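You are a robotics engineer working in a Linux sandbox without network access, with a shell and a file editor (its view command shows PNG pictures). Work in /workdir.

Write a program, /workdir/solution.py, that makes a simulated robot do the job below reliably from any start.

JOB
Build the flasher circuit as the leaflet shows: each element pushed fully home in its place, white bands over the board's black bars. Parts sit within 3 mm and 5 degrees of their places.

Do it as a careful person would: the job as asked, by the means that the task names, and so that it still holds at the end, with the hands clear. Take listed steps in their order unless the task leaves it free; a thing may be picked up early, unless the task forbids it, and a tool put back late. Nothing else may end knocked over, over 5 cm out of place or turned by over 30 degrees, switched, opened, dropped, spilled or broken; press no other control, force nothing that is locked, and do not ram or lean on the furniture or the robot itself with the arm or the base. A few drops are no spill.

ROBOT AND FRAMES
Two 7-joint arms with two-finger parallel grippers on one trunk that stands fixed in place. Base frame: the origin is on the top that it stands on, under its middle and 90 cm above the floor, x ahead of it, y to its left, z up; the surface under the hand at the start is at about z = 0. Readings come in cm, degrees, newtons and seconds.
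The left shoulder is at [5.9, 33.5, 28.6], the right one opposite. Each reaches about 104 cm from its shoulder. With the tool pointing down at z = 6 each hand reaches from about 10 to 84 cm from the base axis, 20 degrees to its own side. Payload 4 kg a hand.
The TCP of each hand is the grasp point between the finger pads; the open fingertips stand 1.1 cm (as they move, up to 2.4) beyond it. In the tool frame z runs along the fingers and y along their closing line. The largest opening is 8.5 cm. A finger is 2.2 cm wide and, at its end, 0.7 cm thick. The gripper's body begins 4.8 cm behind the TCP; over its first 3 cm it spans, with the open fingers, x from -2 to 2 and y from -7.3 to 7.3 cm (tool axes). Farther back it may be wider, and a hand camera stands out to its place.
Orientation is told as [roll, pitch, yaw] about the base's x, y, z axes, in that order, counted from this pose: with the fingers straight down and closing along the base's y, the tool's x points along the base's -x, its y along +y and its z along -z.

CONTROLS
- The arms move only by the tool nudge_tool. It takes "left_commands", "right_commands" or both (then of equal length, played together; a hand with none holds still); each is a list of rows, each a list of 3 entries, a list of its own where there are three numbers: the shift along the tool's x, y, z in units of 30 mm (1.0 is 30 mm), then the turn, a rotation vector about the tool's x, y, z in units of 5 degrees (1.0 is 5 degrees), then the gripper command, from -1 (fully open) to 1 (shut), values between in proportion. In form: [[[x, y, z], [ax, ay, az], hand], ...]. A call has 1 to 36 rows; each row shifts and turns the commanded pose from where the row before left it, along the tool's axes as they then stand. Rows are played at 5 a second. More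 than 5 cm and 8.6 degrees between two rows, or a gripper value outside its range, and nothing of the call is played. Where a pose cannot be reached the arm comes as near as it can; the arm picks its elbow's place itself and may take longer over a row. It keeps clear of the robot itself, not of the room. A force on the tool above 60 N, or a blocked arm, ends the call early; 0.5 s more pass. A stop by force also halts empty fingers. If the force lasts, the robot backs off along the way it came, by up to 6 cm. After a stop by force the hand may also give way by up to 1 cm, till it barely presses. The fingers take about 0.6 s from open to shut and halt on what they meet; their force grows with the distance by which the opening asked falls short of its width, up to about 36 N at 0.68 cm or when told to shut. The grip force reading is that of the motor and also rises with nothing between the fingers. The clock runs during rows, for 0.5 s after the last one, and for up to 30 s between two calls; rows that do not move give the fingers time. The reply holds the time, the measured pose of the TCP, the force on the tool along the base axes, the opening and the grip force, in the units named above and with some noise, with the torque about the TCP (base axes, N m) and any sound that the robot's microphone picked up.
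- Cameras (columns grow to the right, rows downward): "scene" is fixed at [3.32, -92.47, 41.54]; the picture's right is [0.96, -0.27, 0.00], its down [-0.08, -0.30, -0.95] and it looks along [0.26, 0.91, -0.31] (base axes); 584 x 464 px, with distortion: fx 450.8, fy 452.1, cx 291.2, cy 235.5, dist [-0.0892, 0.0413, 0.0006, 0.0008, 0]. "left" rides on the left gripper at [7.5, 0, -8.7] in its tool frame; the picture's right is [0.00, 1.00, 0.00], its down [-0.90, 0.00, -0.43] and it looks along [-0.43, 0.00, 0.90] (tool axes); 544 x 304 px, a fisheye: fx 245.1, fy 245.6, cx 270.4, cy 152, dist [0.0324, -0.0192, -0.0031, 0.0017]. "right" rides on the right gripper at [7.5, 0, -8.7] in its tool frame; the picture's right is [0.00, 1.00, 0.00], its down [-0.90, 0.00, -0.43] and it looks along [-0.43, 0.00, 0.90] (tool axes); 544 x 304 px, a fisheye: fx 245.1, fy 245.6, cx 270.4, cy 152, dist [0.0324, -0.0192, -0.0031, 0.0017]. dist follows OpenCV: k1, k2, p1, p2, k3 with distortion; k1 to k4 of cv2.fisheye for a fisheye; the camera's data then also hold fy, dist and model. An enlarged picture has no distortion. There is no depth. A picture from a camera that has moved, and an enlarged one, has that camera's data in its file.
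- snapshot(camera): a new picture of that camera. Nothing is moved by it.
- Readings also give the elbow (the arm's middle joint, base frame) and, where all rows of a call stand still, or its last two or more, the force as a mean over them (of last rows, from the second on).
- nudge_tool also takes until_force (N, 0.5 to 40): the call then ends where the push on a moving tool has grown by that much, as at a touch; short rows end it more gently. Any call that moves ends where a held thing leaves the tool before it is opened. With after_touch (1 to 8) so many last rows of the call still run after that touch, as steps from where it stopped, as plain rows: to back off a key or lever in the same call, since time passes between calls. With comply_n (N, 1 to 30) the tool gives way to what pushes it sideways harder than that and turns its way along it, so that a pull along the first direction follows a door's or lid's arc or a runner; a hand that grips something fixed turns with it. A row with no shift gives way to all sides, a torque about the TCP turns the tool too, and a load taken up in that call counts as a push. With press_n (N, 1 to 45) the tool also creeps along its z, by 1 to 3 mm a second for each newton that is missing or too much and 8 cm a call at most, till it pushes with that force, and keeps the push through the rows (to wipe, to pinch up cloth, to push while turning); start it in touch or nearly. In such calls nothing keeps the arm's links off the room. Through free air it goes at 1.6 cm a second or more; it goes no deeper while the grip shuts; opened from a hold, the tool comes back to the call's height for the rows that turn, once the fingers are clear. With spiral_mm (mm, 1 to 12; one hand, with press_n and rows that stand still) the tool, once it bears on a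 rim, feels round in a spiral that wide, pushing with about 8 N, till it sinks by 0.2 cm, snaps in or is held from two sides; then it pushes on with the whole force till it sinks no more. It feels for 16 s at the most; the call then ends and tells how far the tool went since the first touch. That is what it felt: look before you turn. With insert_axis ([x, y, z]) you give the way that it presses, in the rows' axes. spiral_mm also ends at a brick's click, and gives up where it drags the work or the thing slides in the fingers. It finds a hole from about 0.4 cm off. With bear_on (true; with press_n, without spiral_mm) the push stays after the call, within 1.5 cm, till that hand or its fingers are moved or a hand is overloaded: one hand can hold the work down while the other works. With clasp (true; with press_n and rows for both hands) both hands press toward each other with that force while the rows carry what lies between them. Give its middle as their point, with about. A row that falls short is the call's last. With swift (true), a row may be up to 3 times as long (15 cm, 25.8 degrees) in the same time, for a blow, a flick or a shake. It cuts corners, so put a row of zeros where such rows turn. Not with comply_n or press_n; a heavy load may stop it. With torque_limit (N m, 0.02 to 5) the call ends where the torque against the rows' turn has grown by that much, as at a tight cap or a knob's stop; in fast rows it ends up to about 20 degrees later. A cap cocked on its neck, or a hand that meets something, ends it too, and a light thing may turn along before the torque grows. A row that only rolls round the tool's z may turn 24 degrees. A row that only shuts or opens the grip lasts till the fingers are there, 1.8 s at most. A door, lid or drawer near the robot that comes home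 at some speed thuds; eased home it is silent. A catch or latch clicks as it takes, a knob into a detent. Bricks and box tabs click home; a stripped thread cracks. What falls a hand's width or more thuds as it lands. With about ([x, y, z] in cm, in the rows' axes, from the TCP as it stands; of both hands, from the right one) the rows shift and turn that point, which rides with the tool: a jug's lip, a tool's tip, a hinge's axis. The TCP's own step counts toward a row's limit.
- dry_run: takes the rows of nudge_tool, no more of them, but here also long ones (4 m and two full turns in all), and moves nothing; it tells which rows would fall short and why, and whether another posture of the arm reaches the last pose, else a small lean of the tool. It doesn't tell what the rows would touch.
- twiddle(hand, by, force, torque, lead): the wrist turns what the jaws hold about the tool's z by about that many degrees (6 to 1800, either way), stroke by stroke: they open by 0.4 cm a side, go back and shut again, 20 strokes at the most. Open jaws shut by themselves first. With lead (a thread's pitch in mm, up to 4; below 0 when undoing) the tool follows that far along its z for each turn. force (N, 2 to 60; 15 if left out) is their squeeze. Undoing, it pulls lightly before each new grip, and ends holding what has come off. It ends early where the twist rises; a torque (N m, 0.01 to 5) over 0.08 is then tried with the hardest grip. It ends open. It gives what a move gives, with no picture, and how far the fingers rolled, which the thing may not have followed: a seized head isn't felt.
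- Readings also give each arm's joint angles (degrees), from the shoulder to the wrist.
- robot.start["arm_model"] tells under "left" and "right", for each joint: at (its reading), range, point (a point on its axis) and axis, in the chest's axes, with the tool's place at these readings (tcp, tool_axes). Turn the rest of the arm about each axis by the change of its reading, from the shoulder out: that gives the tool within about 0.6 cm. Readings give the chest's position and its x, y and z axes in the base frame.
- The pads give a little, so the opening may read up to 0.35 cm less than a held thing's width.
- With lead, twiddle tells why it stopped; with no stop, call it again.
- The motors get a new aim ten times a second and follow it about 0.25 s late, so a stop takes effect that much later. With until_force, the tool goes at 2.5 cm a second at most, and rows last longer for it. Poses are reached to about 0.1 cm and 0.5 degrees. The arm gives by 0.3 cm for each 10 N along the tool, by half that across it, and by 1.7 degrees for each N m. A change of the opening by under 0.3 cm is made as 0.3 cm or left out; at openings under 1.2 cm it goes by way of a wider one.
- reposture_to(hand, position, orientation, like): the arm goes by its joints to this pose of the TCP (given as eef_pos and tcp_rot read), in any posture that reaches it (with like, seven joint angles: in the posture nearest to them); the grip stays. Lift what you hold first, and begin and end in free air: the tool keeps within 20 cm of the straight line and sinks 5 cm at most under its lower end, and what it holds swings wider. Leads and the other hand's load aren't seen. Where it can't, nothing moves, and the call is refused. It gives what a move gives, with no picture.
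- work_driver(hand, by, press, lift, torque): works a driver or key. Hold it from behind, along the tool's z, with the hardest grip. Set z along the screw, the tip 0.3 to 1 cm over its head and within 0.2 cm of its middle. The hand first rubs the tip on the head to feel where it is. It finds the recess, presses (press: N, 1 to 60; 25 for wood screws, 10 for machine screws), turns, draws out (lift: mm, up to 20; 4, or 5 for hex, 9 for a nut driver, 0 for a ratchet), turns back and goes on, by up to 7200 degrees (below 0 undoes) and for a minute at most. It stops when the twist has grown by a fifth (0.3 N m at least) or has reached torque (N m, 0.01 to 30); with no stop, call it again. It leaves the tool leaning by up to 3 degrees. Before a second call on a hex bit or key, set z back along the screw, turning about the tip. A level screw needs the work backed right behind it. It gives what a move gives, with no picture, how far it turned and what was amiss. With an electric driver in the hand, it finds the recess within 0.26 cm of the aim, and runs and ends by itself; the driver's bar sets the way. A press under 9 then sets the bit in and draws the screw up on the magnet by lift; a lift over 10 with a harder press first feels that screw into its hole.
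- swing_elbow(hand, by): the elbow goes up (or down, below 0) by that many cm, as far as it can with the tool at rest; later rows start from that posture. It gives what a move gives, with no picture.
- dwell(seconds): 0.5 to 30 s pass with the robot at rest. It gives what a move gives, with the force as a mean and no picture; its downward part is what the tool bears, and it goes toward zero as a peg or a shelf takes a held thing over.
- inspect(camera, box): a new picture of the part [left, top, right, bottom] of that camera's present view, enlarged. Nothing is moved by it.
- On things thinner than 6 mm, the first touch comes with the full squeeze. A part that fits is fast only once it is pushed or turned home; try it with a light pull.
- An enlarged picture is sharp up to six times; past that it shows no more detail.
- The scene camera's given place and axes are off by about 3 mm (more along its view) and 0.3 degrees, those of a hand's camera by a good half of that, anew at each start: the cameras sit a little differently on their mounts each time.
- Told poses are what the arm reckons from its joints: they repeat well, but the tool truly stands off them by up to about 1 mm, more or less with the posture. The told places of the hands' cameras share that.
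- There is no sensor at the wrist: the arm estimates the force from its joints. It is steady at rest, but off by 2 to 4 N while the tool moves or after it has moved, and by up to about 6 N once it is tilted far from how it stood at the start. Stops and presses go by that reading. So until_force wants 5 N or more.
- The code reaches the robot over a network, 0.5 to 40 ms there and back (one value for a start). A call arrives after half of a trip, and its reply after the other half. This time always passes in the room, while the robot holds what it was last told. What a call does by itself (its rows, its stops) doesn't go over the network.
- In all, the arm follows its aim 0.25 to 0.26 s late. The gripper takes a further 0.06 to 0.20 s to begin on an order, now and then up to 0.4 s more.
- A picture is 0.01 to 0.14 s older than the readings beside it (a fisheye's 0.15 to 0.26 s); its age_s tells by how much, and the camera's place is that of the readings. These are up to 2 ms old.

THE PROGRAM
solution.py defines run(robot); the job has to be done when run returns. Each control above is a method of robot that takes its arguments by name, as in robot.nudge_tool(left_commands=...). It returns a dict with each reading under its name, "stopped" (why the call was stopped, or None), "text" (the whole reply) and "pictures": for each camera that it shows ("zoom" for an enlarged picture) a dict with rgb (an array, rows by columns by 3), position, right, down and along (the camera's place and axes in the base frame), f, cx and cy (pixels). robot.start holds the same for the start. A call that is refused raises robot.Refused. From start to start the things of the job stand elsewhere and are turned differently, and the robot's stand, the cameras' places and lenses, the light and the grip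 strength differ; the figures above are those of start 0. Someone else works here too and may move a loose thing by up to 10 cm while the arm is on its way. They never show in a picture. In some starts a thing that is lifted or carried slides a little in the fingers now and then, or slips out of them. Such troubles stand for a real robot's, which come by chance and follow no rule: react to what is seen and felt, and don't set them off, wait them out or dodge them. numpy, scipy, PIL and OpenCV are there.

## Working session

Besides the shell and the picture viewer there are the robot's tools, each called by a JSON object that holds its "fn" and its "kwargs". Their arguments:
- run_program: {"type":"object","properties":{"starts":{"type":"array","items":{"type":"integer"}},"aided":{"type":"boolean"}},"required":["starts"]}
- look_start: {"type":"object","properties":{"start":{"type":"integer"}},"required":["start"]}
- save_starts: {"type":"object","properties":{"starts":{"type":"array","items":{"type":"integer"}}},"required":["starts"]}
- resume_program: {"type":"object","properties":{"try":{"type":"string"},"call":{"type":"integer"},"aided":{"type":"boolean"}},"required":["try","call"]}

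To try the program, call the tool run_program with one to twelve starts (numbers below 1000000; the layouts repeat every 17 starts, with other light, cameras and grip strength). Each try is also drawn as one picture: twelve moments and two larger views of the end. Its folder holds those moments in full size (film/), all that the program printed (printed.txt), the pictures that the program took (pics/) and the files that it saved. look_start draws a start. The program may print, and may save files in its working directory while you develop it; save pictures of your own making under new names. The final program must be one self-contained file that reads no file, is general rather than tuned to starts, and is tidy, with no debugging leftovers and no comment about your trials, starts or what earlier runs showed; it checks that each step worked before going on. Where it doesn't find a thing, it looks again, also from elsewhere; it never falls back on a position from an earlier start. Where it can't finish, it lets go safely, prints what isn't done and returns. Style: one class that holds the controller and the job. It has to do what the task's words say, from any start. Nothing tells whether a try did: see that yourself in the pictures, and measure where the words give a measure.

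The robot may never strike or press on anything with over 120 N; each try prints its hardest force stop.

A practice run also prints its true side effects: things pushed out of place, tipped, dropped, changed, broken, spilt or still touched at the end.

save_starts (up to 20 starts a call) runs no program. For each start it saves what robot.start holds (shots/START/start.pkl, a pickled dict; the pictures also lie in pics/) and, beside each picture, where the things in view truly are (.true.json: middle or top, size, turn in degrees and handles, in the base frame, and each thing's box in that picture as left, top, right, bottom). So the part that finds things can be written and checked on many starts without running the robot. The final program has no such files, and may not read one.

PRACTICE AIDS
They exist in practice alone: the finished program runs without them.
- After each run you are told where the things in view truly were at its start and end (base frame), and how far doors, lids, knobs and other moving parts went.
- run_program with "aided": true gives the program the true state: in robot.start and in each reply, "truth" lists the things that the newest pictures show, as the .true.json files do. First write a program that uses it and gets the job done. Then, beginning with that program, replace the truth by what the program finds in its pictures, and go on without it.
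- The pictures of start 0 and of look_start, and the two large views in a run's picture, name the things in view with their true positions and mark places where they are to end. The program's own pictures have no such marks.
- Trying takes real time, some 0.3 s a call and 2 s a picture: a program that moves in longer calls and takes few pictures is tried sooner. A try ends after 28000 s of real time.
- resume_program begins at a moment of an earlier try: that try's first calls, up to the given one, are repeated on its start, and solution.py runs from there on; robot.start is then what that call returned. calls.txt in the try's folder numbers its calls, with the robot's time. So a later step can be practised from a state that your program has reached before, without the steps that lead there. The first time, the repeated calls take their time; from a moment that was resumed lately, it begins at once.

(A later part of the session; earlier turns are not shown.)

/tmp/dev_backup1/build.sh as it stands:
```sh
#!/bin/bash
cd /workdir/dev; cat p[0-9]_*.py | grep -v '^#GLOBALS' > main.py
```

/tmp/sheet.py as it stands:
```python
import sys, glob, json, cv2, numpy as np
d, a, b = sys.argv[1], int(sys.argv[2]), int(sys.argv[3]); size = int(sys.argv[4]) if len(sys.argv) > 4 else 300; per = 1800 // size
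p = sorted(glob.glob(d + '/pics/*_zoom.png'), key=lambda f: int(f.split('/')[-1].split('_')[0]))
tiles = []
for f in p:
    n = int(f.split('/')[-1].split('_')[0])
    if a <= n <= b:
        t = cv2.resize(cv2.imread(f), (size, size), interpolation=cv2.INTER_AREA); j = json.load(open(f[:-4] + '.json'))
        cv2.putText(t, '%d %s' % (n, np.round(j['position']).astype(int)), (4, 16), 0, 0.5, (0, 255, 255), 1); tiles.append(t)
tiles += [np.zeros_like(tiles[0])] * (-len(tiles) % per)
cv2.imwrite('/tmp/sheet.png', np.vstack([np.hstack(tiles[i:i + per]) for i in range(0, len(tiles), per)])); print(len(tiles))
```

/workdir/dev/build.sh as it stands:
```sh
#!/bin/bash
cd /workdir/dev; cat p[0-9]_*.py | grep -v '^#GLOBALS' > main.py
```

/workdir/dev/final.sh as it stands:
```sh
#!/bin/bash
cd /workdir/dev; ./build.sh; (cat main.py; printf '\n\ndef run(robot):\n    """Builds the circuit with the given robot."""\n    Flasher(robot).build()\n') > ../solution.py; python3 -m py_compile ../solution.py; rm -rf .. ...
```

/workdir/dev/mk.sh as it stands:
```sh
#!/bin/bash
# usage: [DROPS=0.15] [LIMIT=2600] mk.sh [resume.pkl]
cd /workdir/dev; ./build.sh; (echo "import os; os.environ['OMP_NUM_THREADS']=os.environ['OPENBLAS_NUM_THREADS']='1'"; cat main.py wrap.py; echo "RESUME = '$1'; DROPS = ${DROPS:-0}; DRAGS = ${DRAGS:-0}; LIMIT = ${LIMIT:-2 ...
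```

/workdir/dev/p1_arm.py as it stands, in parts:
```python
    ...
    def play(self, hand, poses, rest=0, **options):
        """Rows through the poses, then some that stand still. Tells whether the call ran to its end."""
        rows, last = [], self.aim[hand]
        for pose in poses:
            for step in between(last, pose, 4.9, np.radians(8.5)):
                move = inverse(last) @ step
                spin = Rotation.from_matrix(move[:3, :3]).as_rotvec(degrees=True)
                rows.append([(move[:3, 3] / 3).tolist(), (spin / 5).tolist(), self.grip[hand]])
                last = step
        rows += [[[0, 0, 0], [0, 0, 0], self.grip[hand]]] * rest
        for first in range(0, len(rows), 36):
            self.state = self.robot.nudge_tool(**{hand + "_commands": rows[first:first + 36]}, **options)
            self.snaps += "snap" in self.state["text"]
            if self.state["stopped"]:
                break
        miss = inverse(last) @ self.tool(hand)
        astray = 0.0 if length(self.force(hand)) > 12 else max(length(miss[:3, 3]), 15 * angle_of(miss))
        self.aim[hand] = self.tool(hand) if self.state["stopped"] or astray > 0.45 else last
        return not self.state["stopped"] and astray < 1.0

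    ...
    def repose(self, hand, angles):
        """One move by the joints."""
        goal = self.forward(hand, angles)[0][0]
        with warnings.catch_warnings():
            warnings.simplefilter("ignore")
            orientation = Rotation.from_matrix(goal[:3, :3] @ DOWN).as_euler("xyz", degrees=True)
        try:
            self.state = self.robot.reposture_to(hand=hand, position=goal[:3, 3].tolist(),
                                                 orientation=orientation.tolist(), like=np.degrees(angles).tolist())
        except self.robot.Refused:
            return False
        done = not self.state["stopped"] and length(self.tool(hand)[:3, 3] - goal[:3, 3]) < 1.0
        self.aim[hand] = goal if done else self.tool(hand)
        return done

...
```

View /tmp/sheet.png

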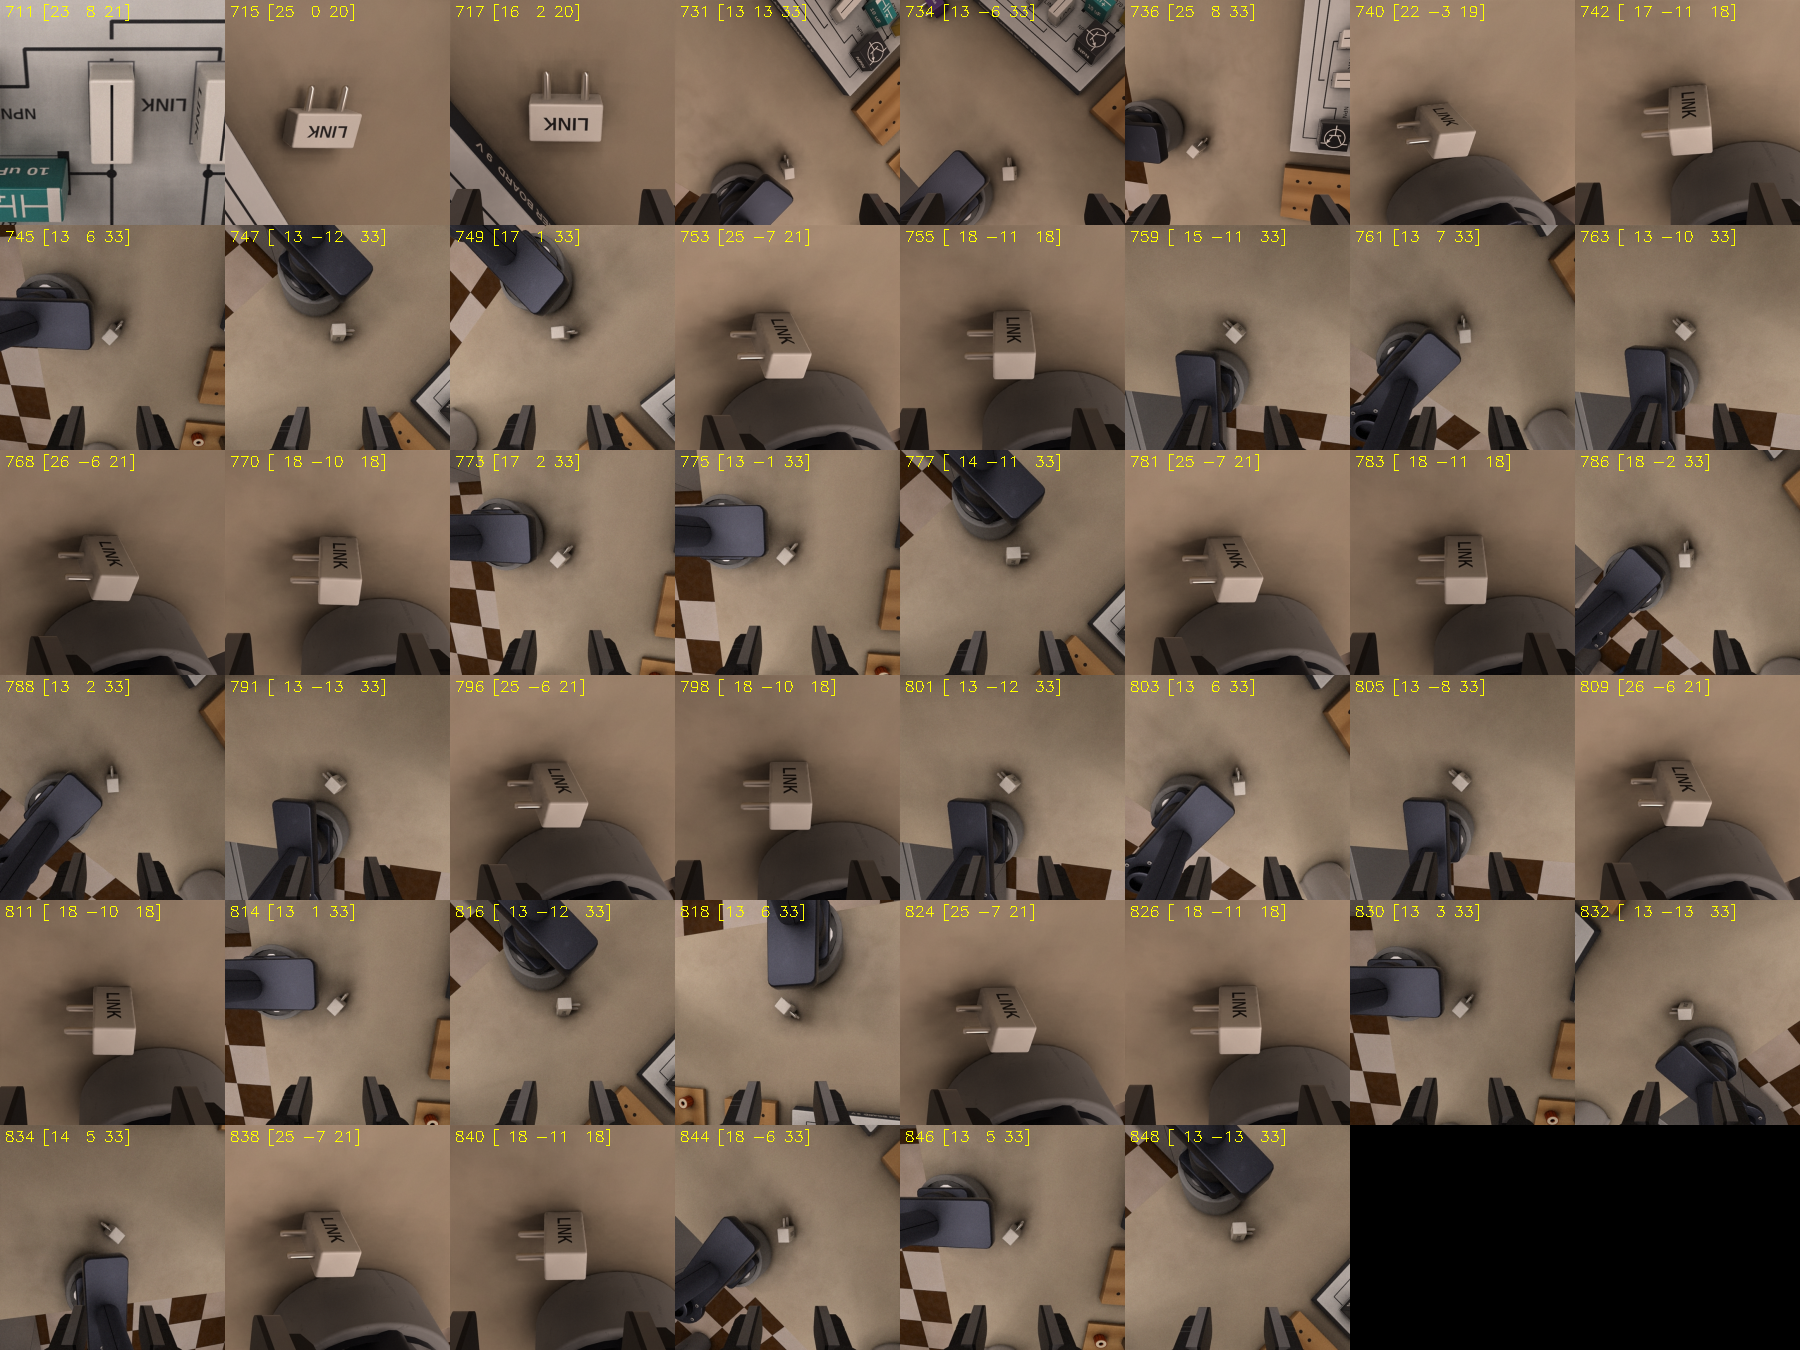

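```bash
cd /workdir/dev; cp ../solution.py final_022.py; LIMIT=1750 ./mk.sh; tail -1 ../solution.py; cat redo.py
```

```text
RESUME = ''; DROPS = 0; DRAGS = 0; LIMIT = 1750
from viz import *
import os,re
TRUE=NAME
import functools
@functools.lru_cache(None)
def pics_of(run):
    calls=[int(l.split()[0]) for l in open(run+'/calls.txt') if 'inspect' in l]
    mine=[int(l.split()[1]) for l in open(run+'/log.txt') if ' inspect ' in l and 'REFUSED' not in l]
    files=sorted(glob.glob(run+'/pics/*_zoom.png'),key=lambda p:int(os.path.basename(p).split('_')[0]))
    return dict(zip(mine[::-1],files[::-1]))
def undump(path):
    d=pickle.load(open(path,'rb')); run=os.path.dirname(path)
    f=Flasher(Fake(pickle.load(open(run+'/start.pkl','rb')))); vars(f).update(d['self'])
    V=[]
    for v in d['views']:
        v=Record(**v); v.rgb=np.ascontiguousarray(cv2.imread(pics_of(run)[v.n])[...,::-1]); V.append(v)
    return f,V,d
def true_of(kind,pose,views):
    T=[e for v in views[-1:] for e in (v.truth or []) if TRUE.get(e['name'],e['name'])==kind]
    c=pose[:3,3]-pose[:3,2]*(0.5 if 'lamp' in kind else 0.75)
    return (min(T,key=lambda e:np.linalg.norm(c-e['centre'])),c) if T else (None,c)
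```

{"fn": "run_program", "kwargs": {"starts": [888009,51000,620002,51007], "aided": true}}

```text
start 888009: the program ran to its end; ended at 1576 s after 928 calls; force stops 0; side effects: none; picture: runs/023_start888009/film.png
truly, at the start (base frame, cm): plug-in transistor middle [19.6, 39.7, 2.0], turned 76.0 degrees; plug-in transistor middle [49.6, 13.8, 2.0], turned 128.0 degrees; plug-in capacitor middle [34.6, 49.9, 0.9], turned 172.0 degrees; plug-in capacitor middle [10.8, 12.0, 0.9], turned -108.0 degrees; yellow resistor middle [12.3, 23.1, 0.9], turned -124.0 degrees; yellow resistor middle [55.0, -13.2, 0.9], turned -68.0 degrees; blue resistor middle [48.8, 46.5, 0.9], turned -90.0 degrees; blue resistor middle [13.5, -9.0, 0.9], turned -160.0 degrees; red lamp module middle [48.9, 21.1, 0.9], turned -126.0 degrees; green lamp module middle [49.2, -2.5, 0.9], turned 50.0 degrees; bridging plug middle [41.1, -17.2, 0.9], turned -155.0 degrees; bridging plug middle [37.7, -3.8, 1.4], turned 0.0 degrees; bridging plug middle [19.4, 8.0, 0.9], turned 145.0 degrees; plug-in fuse middle [18.9, 26.8, 0.9], turned 75.0 degrees; plug-in diode middle [48.4, 4.1, 0.9], turned -89.0 degrees; plug-in switch middle [48.8, 30.0, 0.9], turned 82.0 degrees
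truly, at the end (base frame, cm): plug-in transistor middle [29.7, 1.3, 3.0], turned -90.0 degrees; plug-in transistor middle [29.7, 21.5, 3.0], turned -90.0 degrees; plug-in capacitor middle [33.9, 4.4, 3.0], turned 90.0 degrees; plug-in capacitor middle [33.9, 16.4, 3.0], turned -90.0 degrees; yellow resistor middle [36.7, 0.3, 3.0], turned 0.0 degrees; yellow resistor middle [36.7, 20.5, 3.0], turned 180.0 degrees; blue resistor middle [41.1, 12.6, 3.0], turned 180.0 degrees; blue resistor middle [41.1, 8.2, 3.0], turned 0.0 degrees; red lamp module middle [41.1, 20.5, 3.3], turned 180.0 degrees; green lamp module middle [41.1, 0.3, 3.3], turned 180.0 degrees; bridging plug middle [25.9, 24.3, 2.7], turned 90.0 degrees; bridging plug middle [30.5, 12.6, 2.7], turned 0.0 degrees; bridging plug middle [30.5, 8.2, 2.7], turned 180.0 degrees; plug-in fuse middle [32.3, 26.7, 3.0], turned 180.0 degrees; plug-in diode middle [36.7, 26.7, 3.0], turned 0.0 degrees; plug-in switch middle [41.1, 26.7, 3.0], turned 0.0 degrees
The right hand missed the yellow resistor and tries again.
The link slipped out of the right hand and is looked for.

start 51000: the program ran to its end; ended at 1272 s after 755 calls; force stops 0; side effects: none; picture: runs/023_start51000/film.png
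truly, at the start (base frame, cm): plug-in transistor middle [42.3, 24.6, 2.0], turned -122.0 degrees; plug-in transistor middle [58.7, -33.3, 2.0], turned 161.0 degrees; plug-in capacitor middle [18.4, 28.4, 0.9], turned -51.0 degrees; plug-in capacitor middle [39.0, -36.5, 0.9], turned -82.0 degrees; yellow resistor middle [16.9, 7.2, 0.9], turned -44.0 degrees; yellow resistor middle [48.1, -37.6, 0.9], turned -136.0 degrees; blue resistor middle [54.8, 23.0, 0.9], turned 91.0 degrees; blue resistor middle [17.9, -12.7, 0.9], turned 60.0 degrees; red lamp module middle [16.5, -5.3, 0.9], turned 171.0 degrees; green lamp module middle [16.1, -21.2, 0.9], turned -131.0 degrees; bridging plug middle [24.0, -34.1, 2.2], turned 131.0 degrees; bridging plug middle [49.4, -8.0, 0.9], turned -38.0 degrees; bridging plug middle [9.6, 15.7, 0.9], turned 46.0 degrees; plug-in fuse middle [36.6, 28.3, 0.9], turned -96.0 degrees; plug-in diode middle [51.4, -26.2, 0.9], turned -79.0 degrees; plug-in switch middle [28.5, 30.7, 0.9], turned 22.0 degrees
truly, at the end (base frame, cm): plug-in transistor middle [29.7, -18.7, 3.0], turned -90.0 degrees; plug-in transistor middle [29.7, 1.5, 3.0], turned -90.0 degrees; plug-in capacitor middle [33.9, -3.6, 3.0], turned -90.0 degrees; plug-in capacitor middle [33.9, -15.6, 3.0], turned 90.0 degrees; yellow resistor middle [36.7, -19.7, 3.0], turned 0.0 degrees; yellow resistor middle [36.7, 0.5, 3.0], turned 0.0 degrees; blue resistor middle [41.1, -7.4, 3.0], turned -180.0 degrees; blue resistor middle [41.1, -11.8, 3.0], turned -180.0 degrees; red lamp module middle [41.1, 0.5, 3.3], turned -180.0 degrees; green lamp module middle [41.1, -19.7, 3.3], turned -180.0 degrees; bridging plug middle [30.5, -11.8, 2.7], turned -180.0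 degrees; bridging plug middle [25.9, 4.3, 2.7], turned 90.0 degrees; bridging plug middle [30.5, -7.4, 2.7], turned 0.0 degrees; plug-in fuse middle [32.3, 6.7, 3.0], turned -180.0 degrees; plug-in diode middle [36.7, 6.7, 3.0], turned 0.0 degrees; plug-in switch middle [41.1, 6.7, 3.0], turned 0.0 degrees

start 620002: the program ran to its end; ended at 1285 s after 775 calls; force stops 0; side effects: none; picture: runs/023_start620002/film.png
truly, at the start (base frame, cm): plug-in transistor middle [47.1, 42.9, 2.3], turned 48.0 degrees; plug-in transistor middle [47.8, -13.5, 2.5], turned -1.0 degrees; plug-in capacitor middle [57.6, 42.9, 0.9], turned 179.0 degrees; plug-in capacitor middle [53.2, -12.6, 0.9], turned 47.0 degrees; yellow resistor middle [26.6, 45.8, 0.9], turned -31.0 degrees; yellow resistor middle [49.6, 6.7, 0.9], turned -118.0 degrees; blue resistor middle [7.1, 19.0, 0.9], turned 92.0 degrees; blue resistor middle [18.1, 20.8, 0.9], turned 2.0 degrees; red lamp module middle [37.6, 45.6, 0.9], turned -137.0 degrees; green lamp module middle [10.1, -10.3, 0.9], turned -152.0 degrees; bridging plug middle [16.5, -7.7, 0.9], turned 101.0 degrees; bridging plug middle [41.6, -13.3, 2.2], turned -1.0 degrees; bridging plug middle [49.7, 15.5, 0.9], turned 103.0 degrees; plug-in fuse middle [15.3, 41.8, 0.9], turned -87.0 degrees; plug-in diode middle [48.9, -0.5, 0.9], turned 62.0 degrees; plug-in switch middle [31.6, 44.3, 0.9], turned 33.0 degrees
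truly, at the end (base frame, cm): plug-in transistor middle [29.7, 21.5, 3.0], turned -90.0 degrees; plug-in transistor middle [29.7, 1.3, 3.0], turned -90.0 degrees; plug-in capacitor middle [33.9, 16.4, 3.0], turned -90.0 degrees; plug-in capacitor middle [33.9, 4.4, 3.0], turned 90.0 degrees; yellow resistor middle [36.7, 0.4, 3.0], turned 180.0 degrees; yellow resistor middle [36.7, 20.6, 3.0], turned 180.0 degrees; blue resistor middle [41.1, 12.6, 3.0], turned 180.0 degrees; blue resistor middle [41.1, 8.2, 3.0], turned 0.0 degrees; red lamp module middle [41.1, 20.6, 3.3], turned 180.0 degrees; green lamp module middle [41.1, 0.4, 3.3], turned 180.0 degrees; bridging plug middle [25.9, 24.3, 2.7], turned 90.0 degrees; bridging plug middle [30.5, 12.6, 2.7], turned 0.0 degrees; bridging plug middle [30.5, 8.2, 2.7], turned 180.0 degrees; plug-in fuse middle [32.3, 26.7, 3.0], turned 180.0 degrees; plug-in diode middle [36.7, 26.7, 3.0], turned 0.0 degrees; plug-in switch middle [41.1, 26.7, 3.0], turned 180.0 degrees

start 51007: the program ran to its end; ended at 1250 s after 747 calls; force stops 0; side effects: none; picture: runs/023_start51007/film.png
truly, at the start (base frame, cm): plug-in transistor middle [23.2, 28.5, 2.0], turned -68.0 degrees; plug-in transistor middle [45.5, -32.3, 2.5], turned 0.0 degrees; plug-in capacitor middle [54.4, 24.6, 0.9], turned 106.0 degrees; plug-in capacitor middle [17.2, -33.3, 0.9], turned 143.0 degrees; yellow resistor middle [19.7, 21.8, 0.9], turned 13.0 degrees; yellow resistor middle [19.6, -5.7, 0.9], turned 27.0 degrees; blue resistor middle [49.0, -4.3, 0.9], turned 83.0 degrees; blue resistor middle [37.1, -37.2, 0.9], turned -2.0 degrees; red lamp module middle [12.5, 9.4, 0.9], turned -151.0 degrees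; green lamp module middle [49.7, -20.4, 0.9], turned 65.0 degrees; bridging plug middle [11.4, -11.4, 0.9], turned 52.0 degrees; bridging plug middle [54.9, -33.9, 0.9], turned 28.0 degrees; bridging plug middle [37.6, 27.4, 0.9], turned -49.0 degrees; plug-in fuse middle [13.3, -5.3, 0.9], turned 95.0 degrees; plug-in diode middle [49.7, -12.8, 0.9], turned 19.0 degrees; plug-in switch middle [17.1, 1.4, 0.9], turned -64.0 degrees
truly, at the end (base frame, cm): plug-in transistor middle [29.7, 1.5, 3.0], turned -90.0 degrees; plug-in transistor middle [29.7, -18.7, 3.0], turned -90.0 degrees; plug-in capacitor middle [33.9, -3.6, 3.0], turned -90.0 degrees; plug-in capacitor middle [33.9, -15.6, 3.0], turned 90.0 degrees; yellow resistor middle [36.7, 0.5, 3.0], turned 0.0 degrees; yellow resistor middle [36.7, -19.7, 3.0], turned 0.0 degrees; blue resistor middle [41.1, -7.4, 3.0], turned 0.0 degrees; blue resistor middle [41.1, -11.8, 3.0], turned 0.0 degrees; red lamp module middle [41.1, 0.5, 3.3], turned 180.0 degrees; green lamp module middle [41.1, -19.7, 3.3], turned 180.0 degrees; bridging plug middle [25.9, 4.3, 2.7], turned 90.0 degrees; bridging plug middle [30.5, -11.8, 2.7], turned 0.0 degrees; bridging plug middle [30.5, -7.4, 2.7], turned 180.0 degrees; plug-in fuse middle [32.3, 6.7, 3.0], turned 0.0 degrees; plug-in diode middle [36.7, 6.7, 3.0], turned 0.0 degrees; plug-in switch middle [41.1, 6.7, 3.0], turned 0.0 degrees
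```

```bash
cd /workdir/dev; ./final.sh; cd ../runs; python3 /tmp/sheet.py 022_start51000 170 340 225; cp /tmp/sheet.png /tmp/sheet_a.png;  python3 /tmp/sheet.py 022_start620002 110 360 225; cp /tmp/sheet.png /tmp/sheet_b.png
```

```text
32
48
```

View /tmp/sheet_a.png

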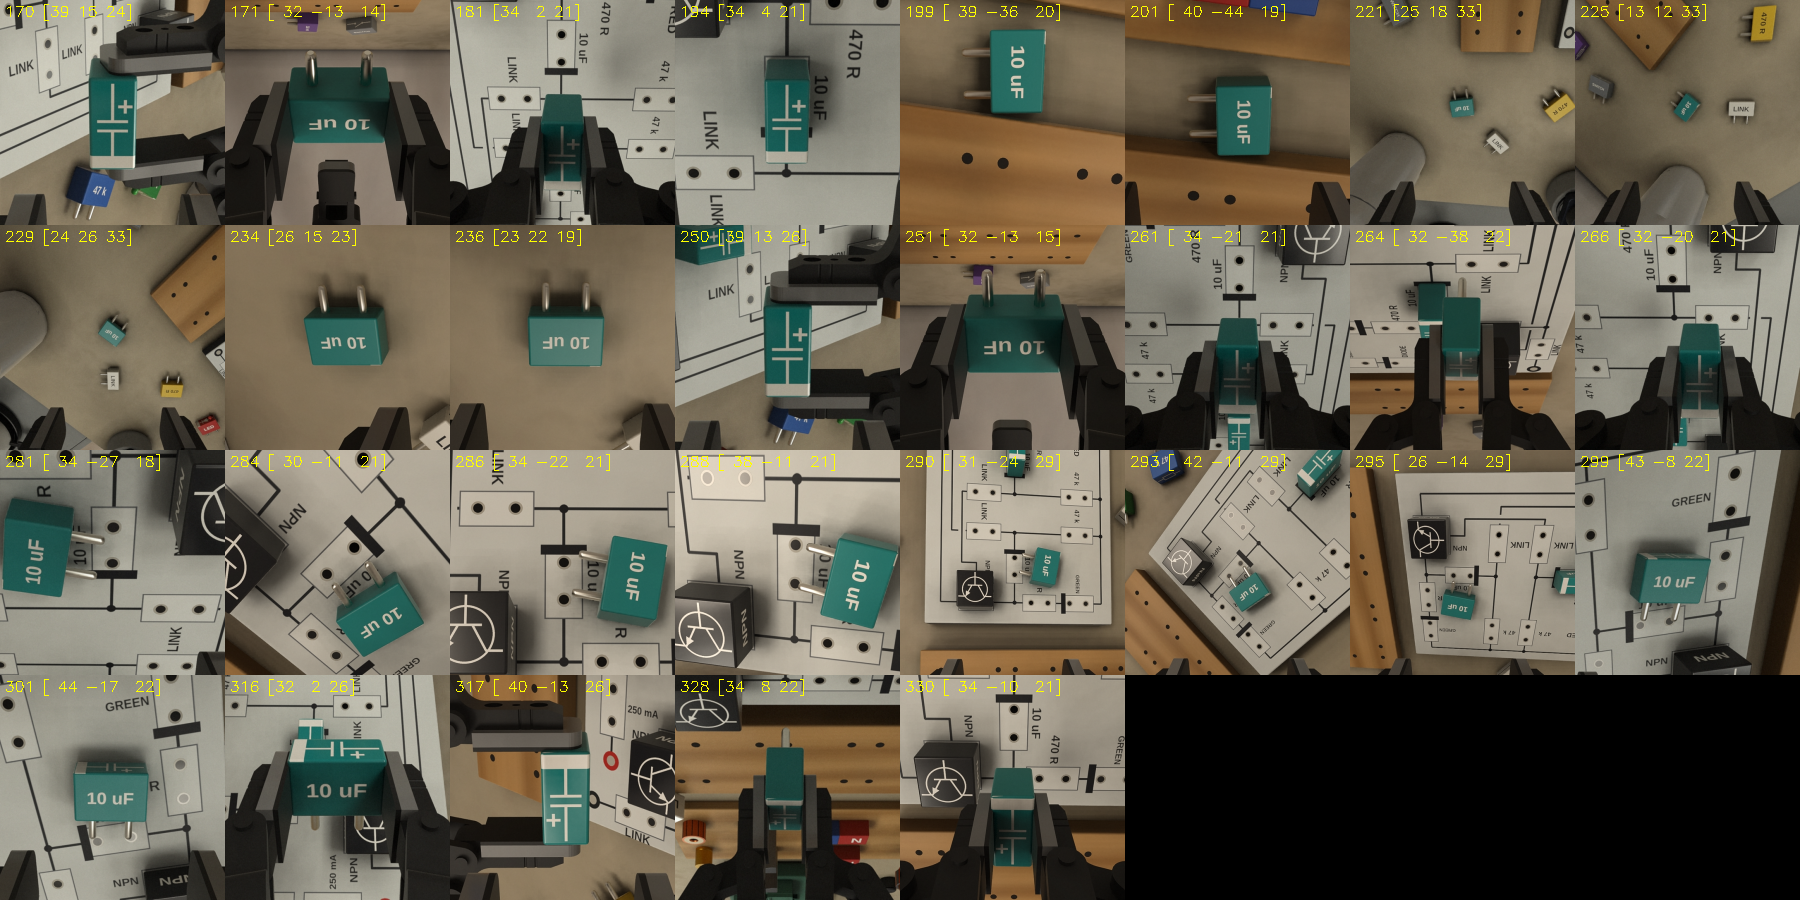

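View /tmp/sheet_b.png

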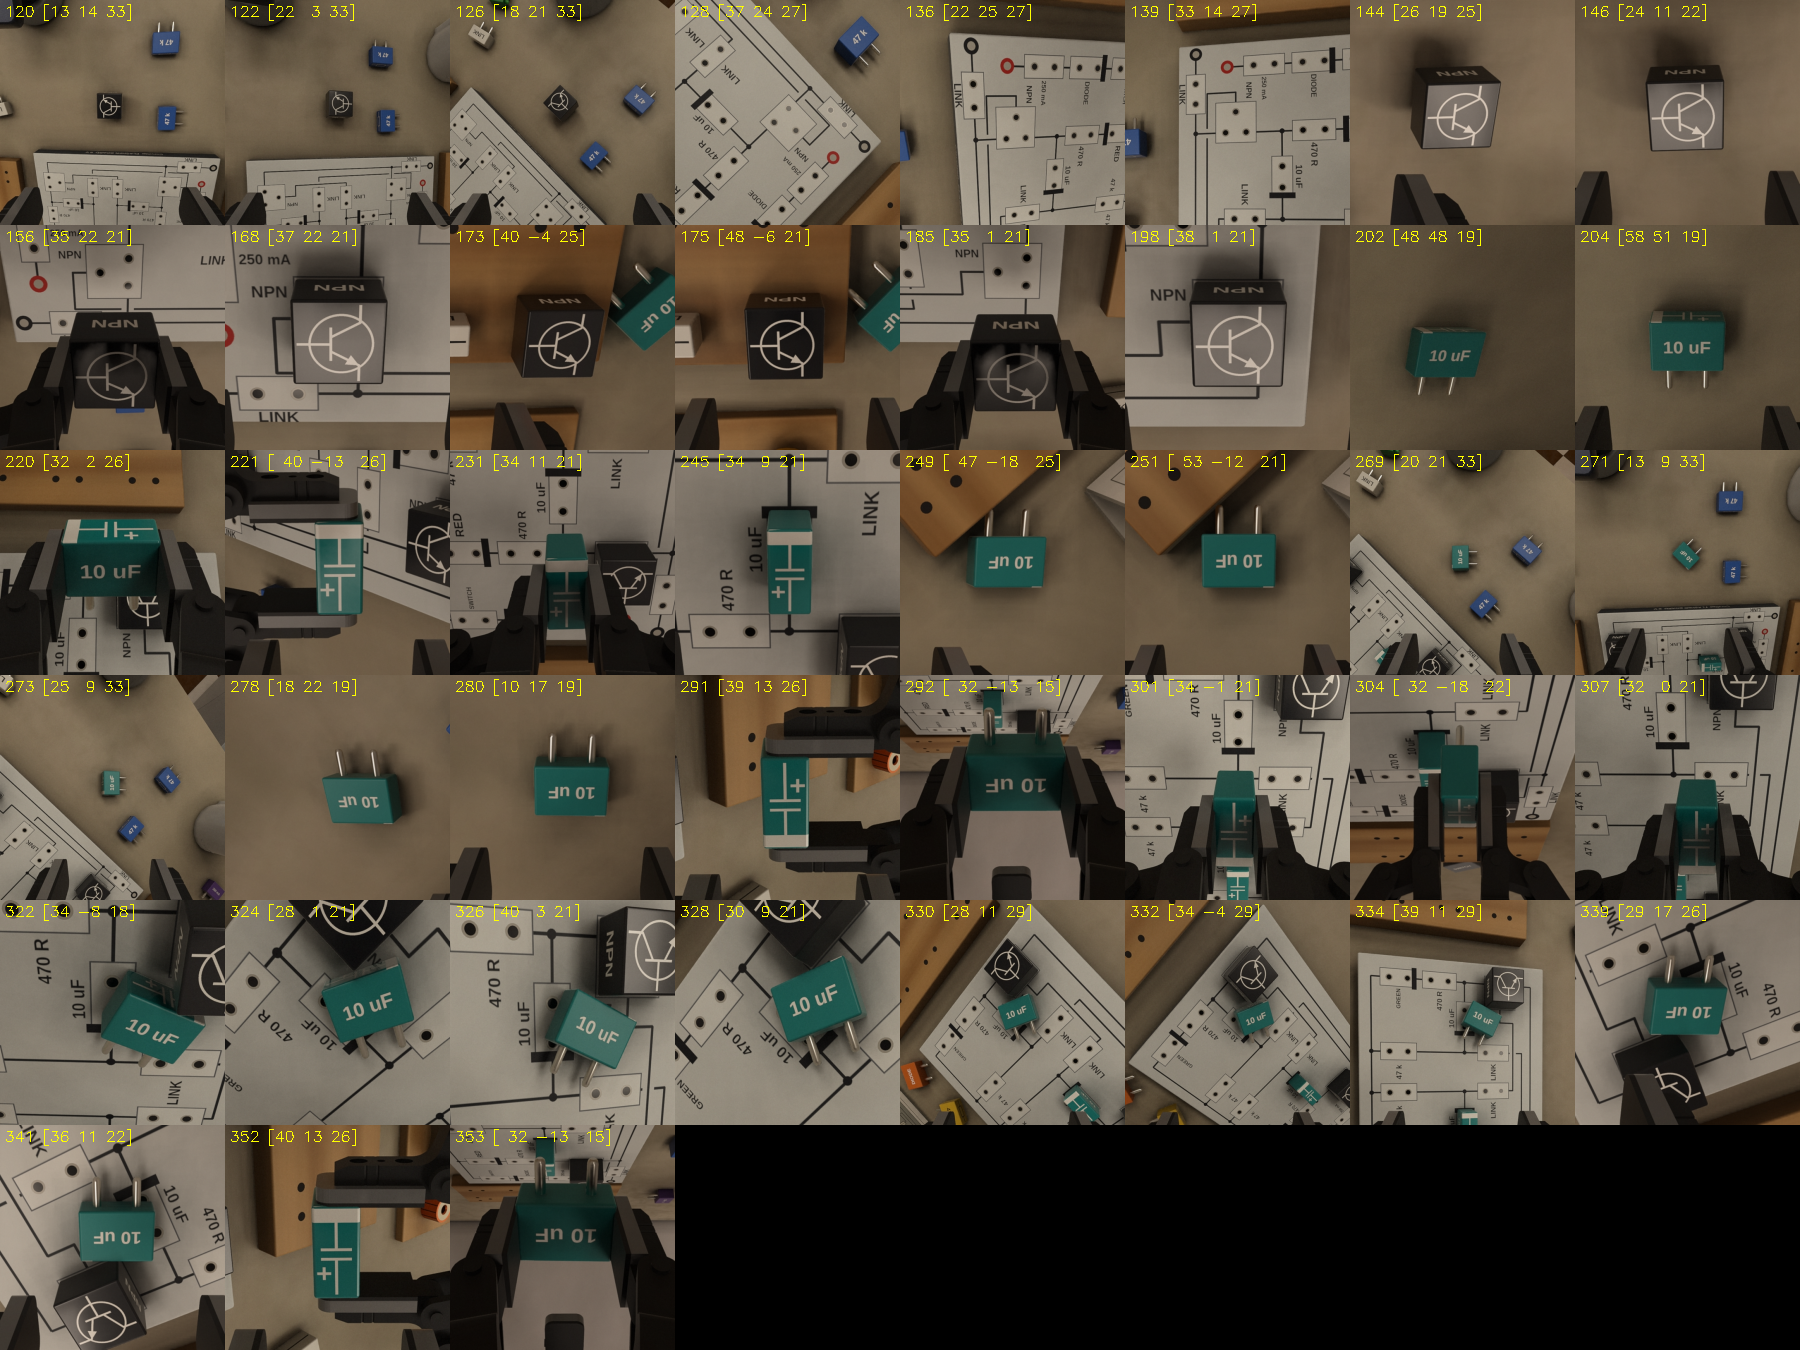

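```bash
cd /workdir/runs; for L in 01[6-9]_*/log.txt 023_*/log.txt; do awk -v L=${L%/log.txt} '/ FILL /{k=$6" "$7; p=$5} / gauge /{ if ($8+0<0.6 && k!~/link|switch/ || $0 ~ /\[ *-?[0-9.]+ +-?[0-9][0-9]\.[0-9]* +-?[0-9.]+ *\] err/) print L, p, k, $0}' $L; done | cut -c1-200 | head -50; tail -3 022_start51007/calls.txt; ls 023_start51007/fill_* | tail -2; grep "FILL 12" 023_start888009/log.txt; ls 023_start888009/fill_* | tr '\n' ' '; awk '$1>=655 && $1<=682' 022_start888009/calls.txt | tr '\n' ';' | sed 's/nudge_tool/n/g; s/reposture_to/r/g; s/inspect/i/g'
```

```text
745 1263.1 s nudge_tool
746 1263.1 s inspect
747 1267.2 s nudge_tool
023_start51007/fill_0721.pkl
023_start51007/fill_0747.pkl
@ 743 t1251 FILL 12 link cpu 47
023_start888009/fill_0072.pkl 023_start888009/fill_0097.pkl 023_start888009/fill_0124.pkl 023_start888009/fill_0156.pkl 023_start888009/fill_0197.pkl 023_start888009/fill_0238.pkl 023_start888009/fill_0251.pkl 023_start888009/fill_0294.pkl 023_start888009/fill_0311.pkl 023_start888009/fill_0347.pkl 023_start888009/fill_0387.pkl 023_start888009/fill_0427.pkl 023_start888009/fill_0457.pkl 023_start888009/fill_0496.pkl 023_start888009/fill_0537.pkl 023_start888009/fill_0574.pkl 023_start888009/fill_0614.pkl 023_start888009/fill_0644.pkl 023_start888009/fill_0670.pkl 023_start888009/fill_0700.pkl 023_start888009/fill_0743.pkl 023_start888009/fill_0779.pkl 023_start888009/fill_0835.pkl 023_start888009/fill_0873.pkl 023_start888009/fill_0915.pkl 023_start888009/fill_0928.pkl 655 1068.2 s n;656 1069.5 s n;657 1069.5 s i;658 1075.3 s n;659 1076.2 s n;660 1080.5 s n;661 1080.5 s i;662 1082.1 s n;663 1082.1 s i;664 1083.2 s n;665 1084.3 s n;666 1085.2 s n;667 1087.5 s n;668 1089.1 s n;669 1090.8 s n;670 1092.1 s n;671 1093.0 s n;672 1097.1 s n;673 1098.2 s n;674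 1099.5 s n;675 1103.1 s n;676 1103.1 s i;677 1105.9 s r;678 1107.0 s n;679 1107.0 s i;680 1109.6 s n;681 1109.6 s i;682 1115.3 s n;
```

```bash
cd /workdir; ls; wc -l solution.py dev/*.py | tail -30; cmp solution.py dev/final_022.py && echo same; ls runs | tail -30
```

```text
allt.pkl
dev
pics
runs
shots
solution.py
start0
tab.py
    21 dev/t11.py
    12 dev/t12.py
     7 dev/t13.py
     6 dev/t14.py
    14 dev/t15.py
     6 dev/t16.py
    24 dev/t17.py
    12 dev/t18.py
    19 dev/t19.py
    29 dev/t2.py
    16 dev/t20.py
     9 dev/t21.py
    11 dev/t22.py
     6 dev/t23.py
    26 dev/t24.py
    25 dev/t25.py
    16 dev/t26.py
    16 dev/t27.py
     8 dev/t28.py
    17 dev/t3.py
    10 dev/t4.py
    16 dev/t5.py
    34 dev/t6.py
    24 dev/t7.py
    18 dev/t8.py
    23 dev/t9.py
     5 dev/v1.py
    24 dev/viz.py
   127 dev/wrap.py
 16976 total
same
020_start117
020_start118
021_start206
021_start208
021_start210
021_start212
021_start213
021_start214
021_start215
021_start216
021_start217
021_start218
021_start219
021_start220
022_start305010
022_start412363
022_start51000
022_start51001
022_start51003
022_start51005
022_start51007
022_start620002
022_start734512
022_start77716
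022_start888009
022_start90023
023_start51000
023_start51007
023_start620002
023_start888009
```

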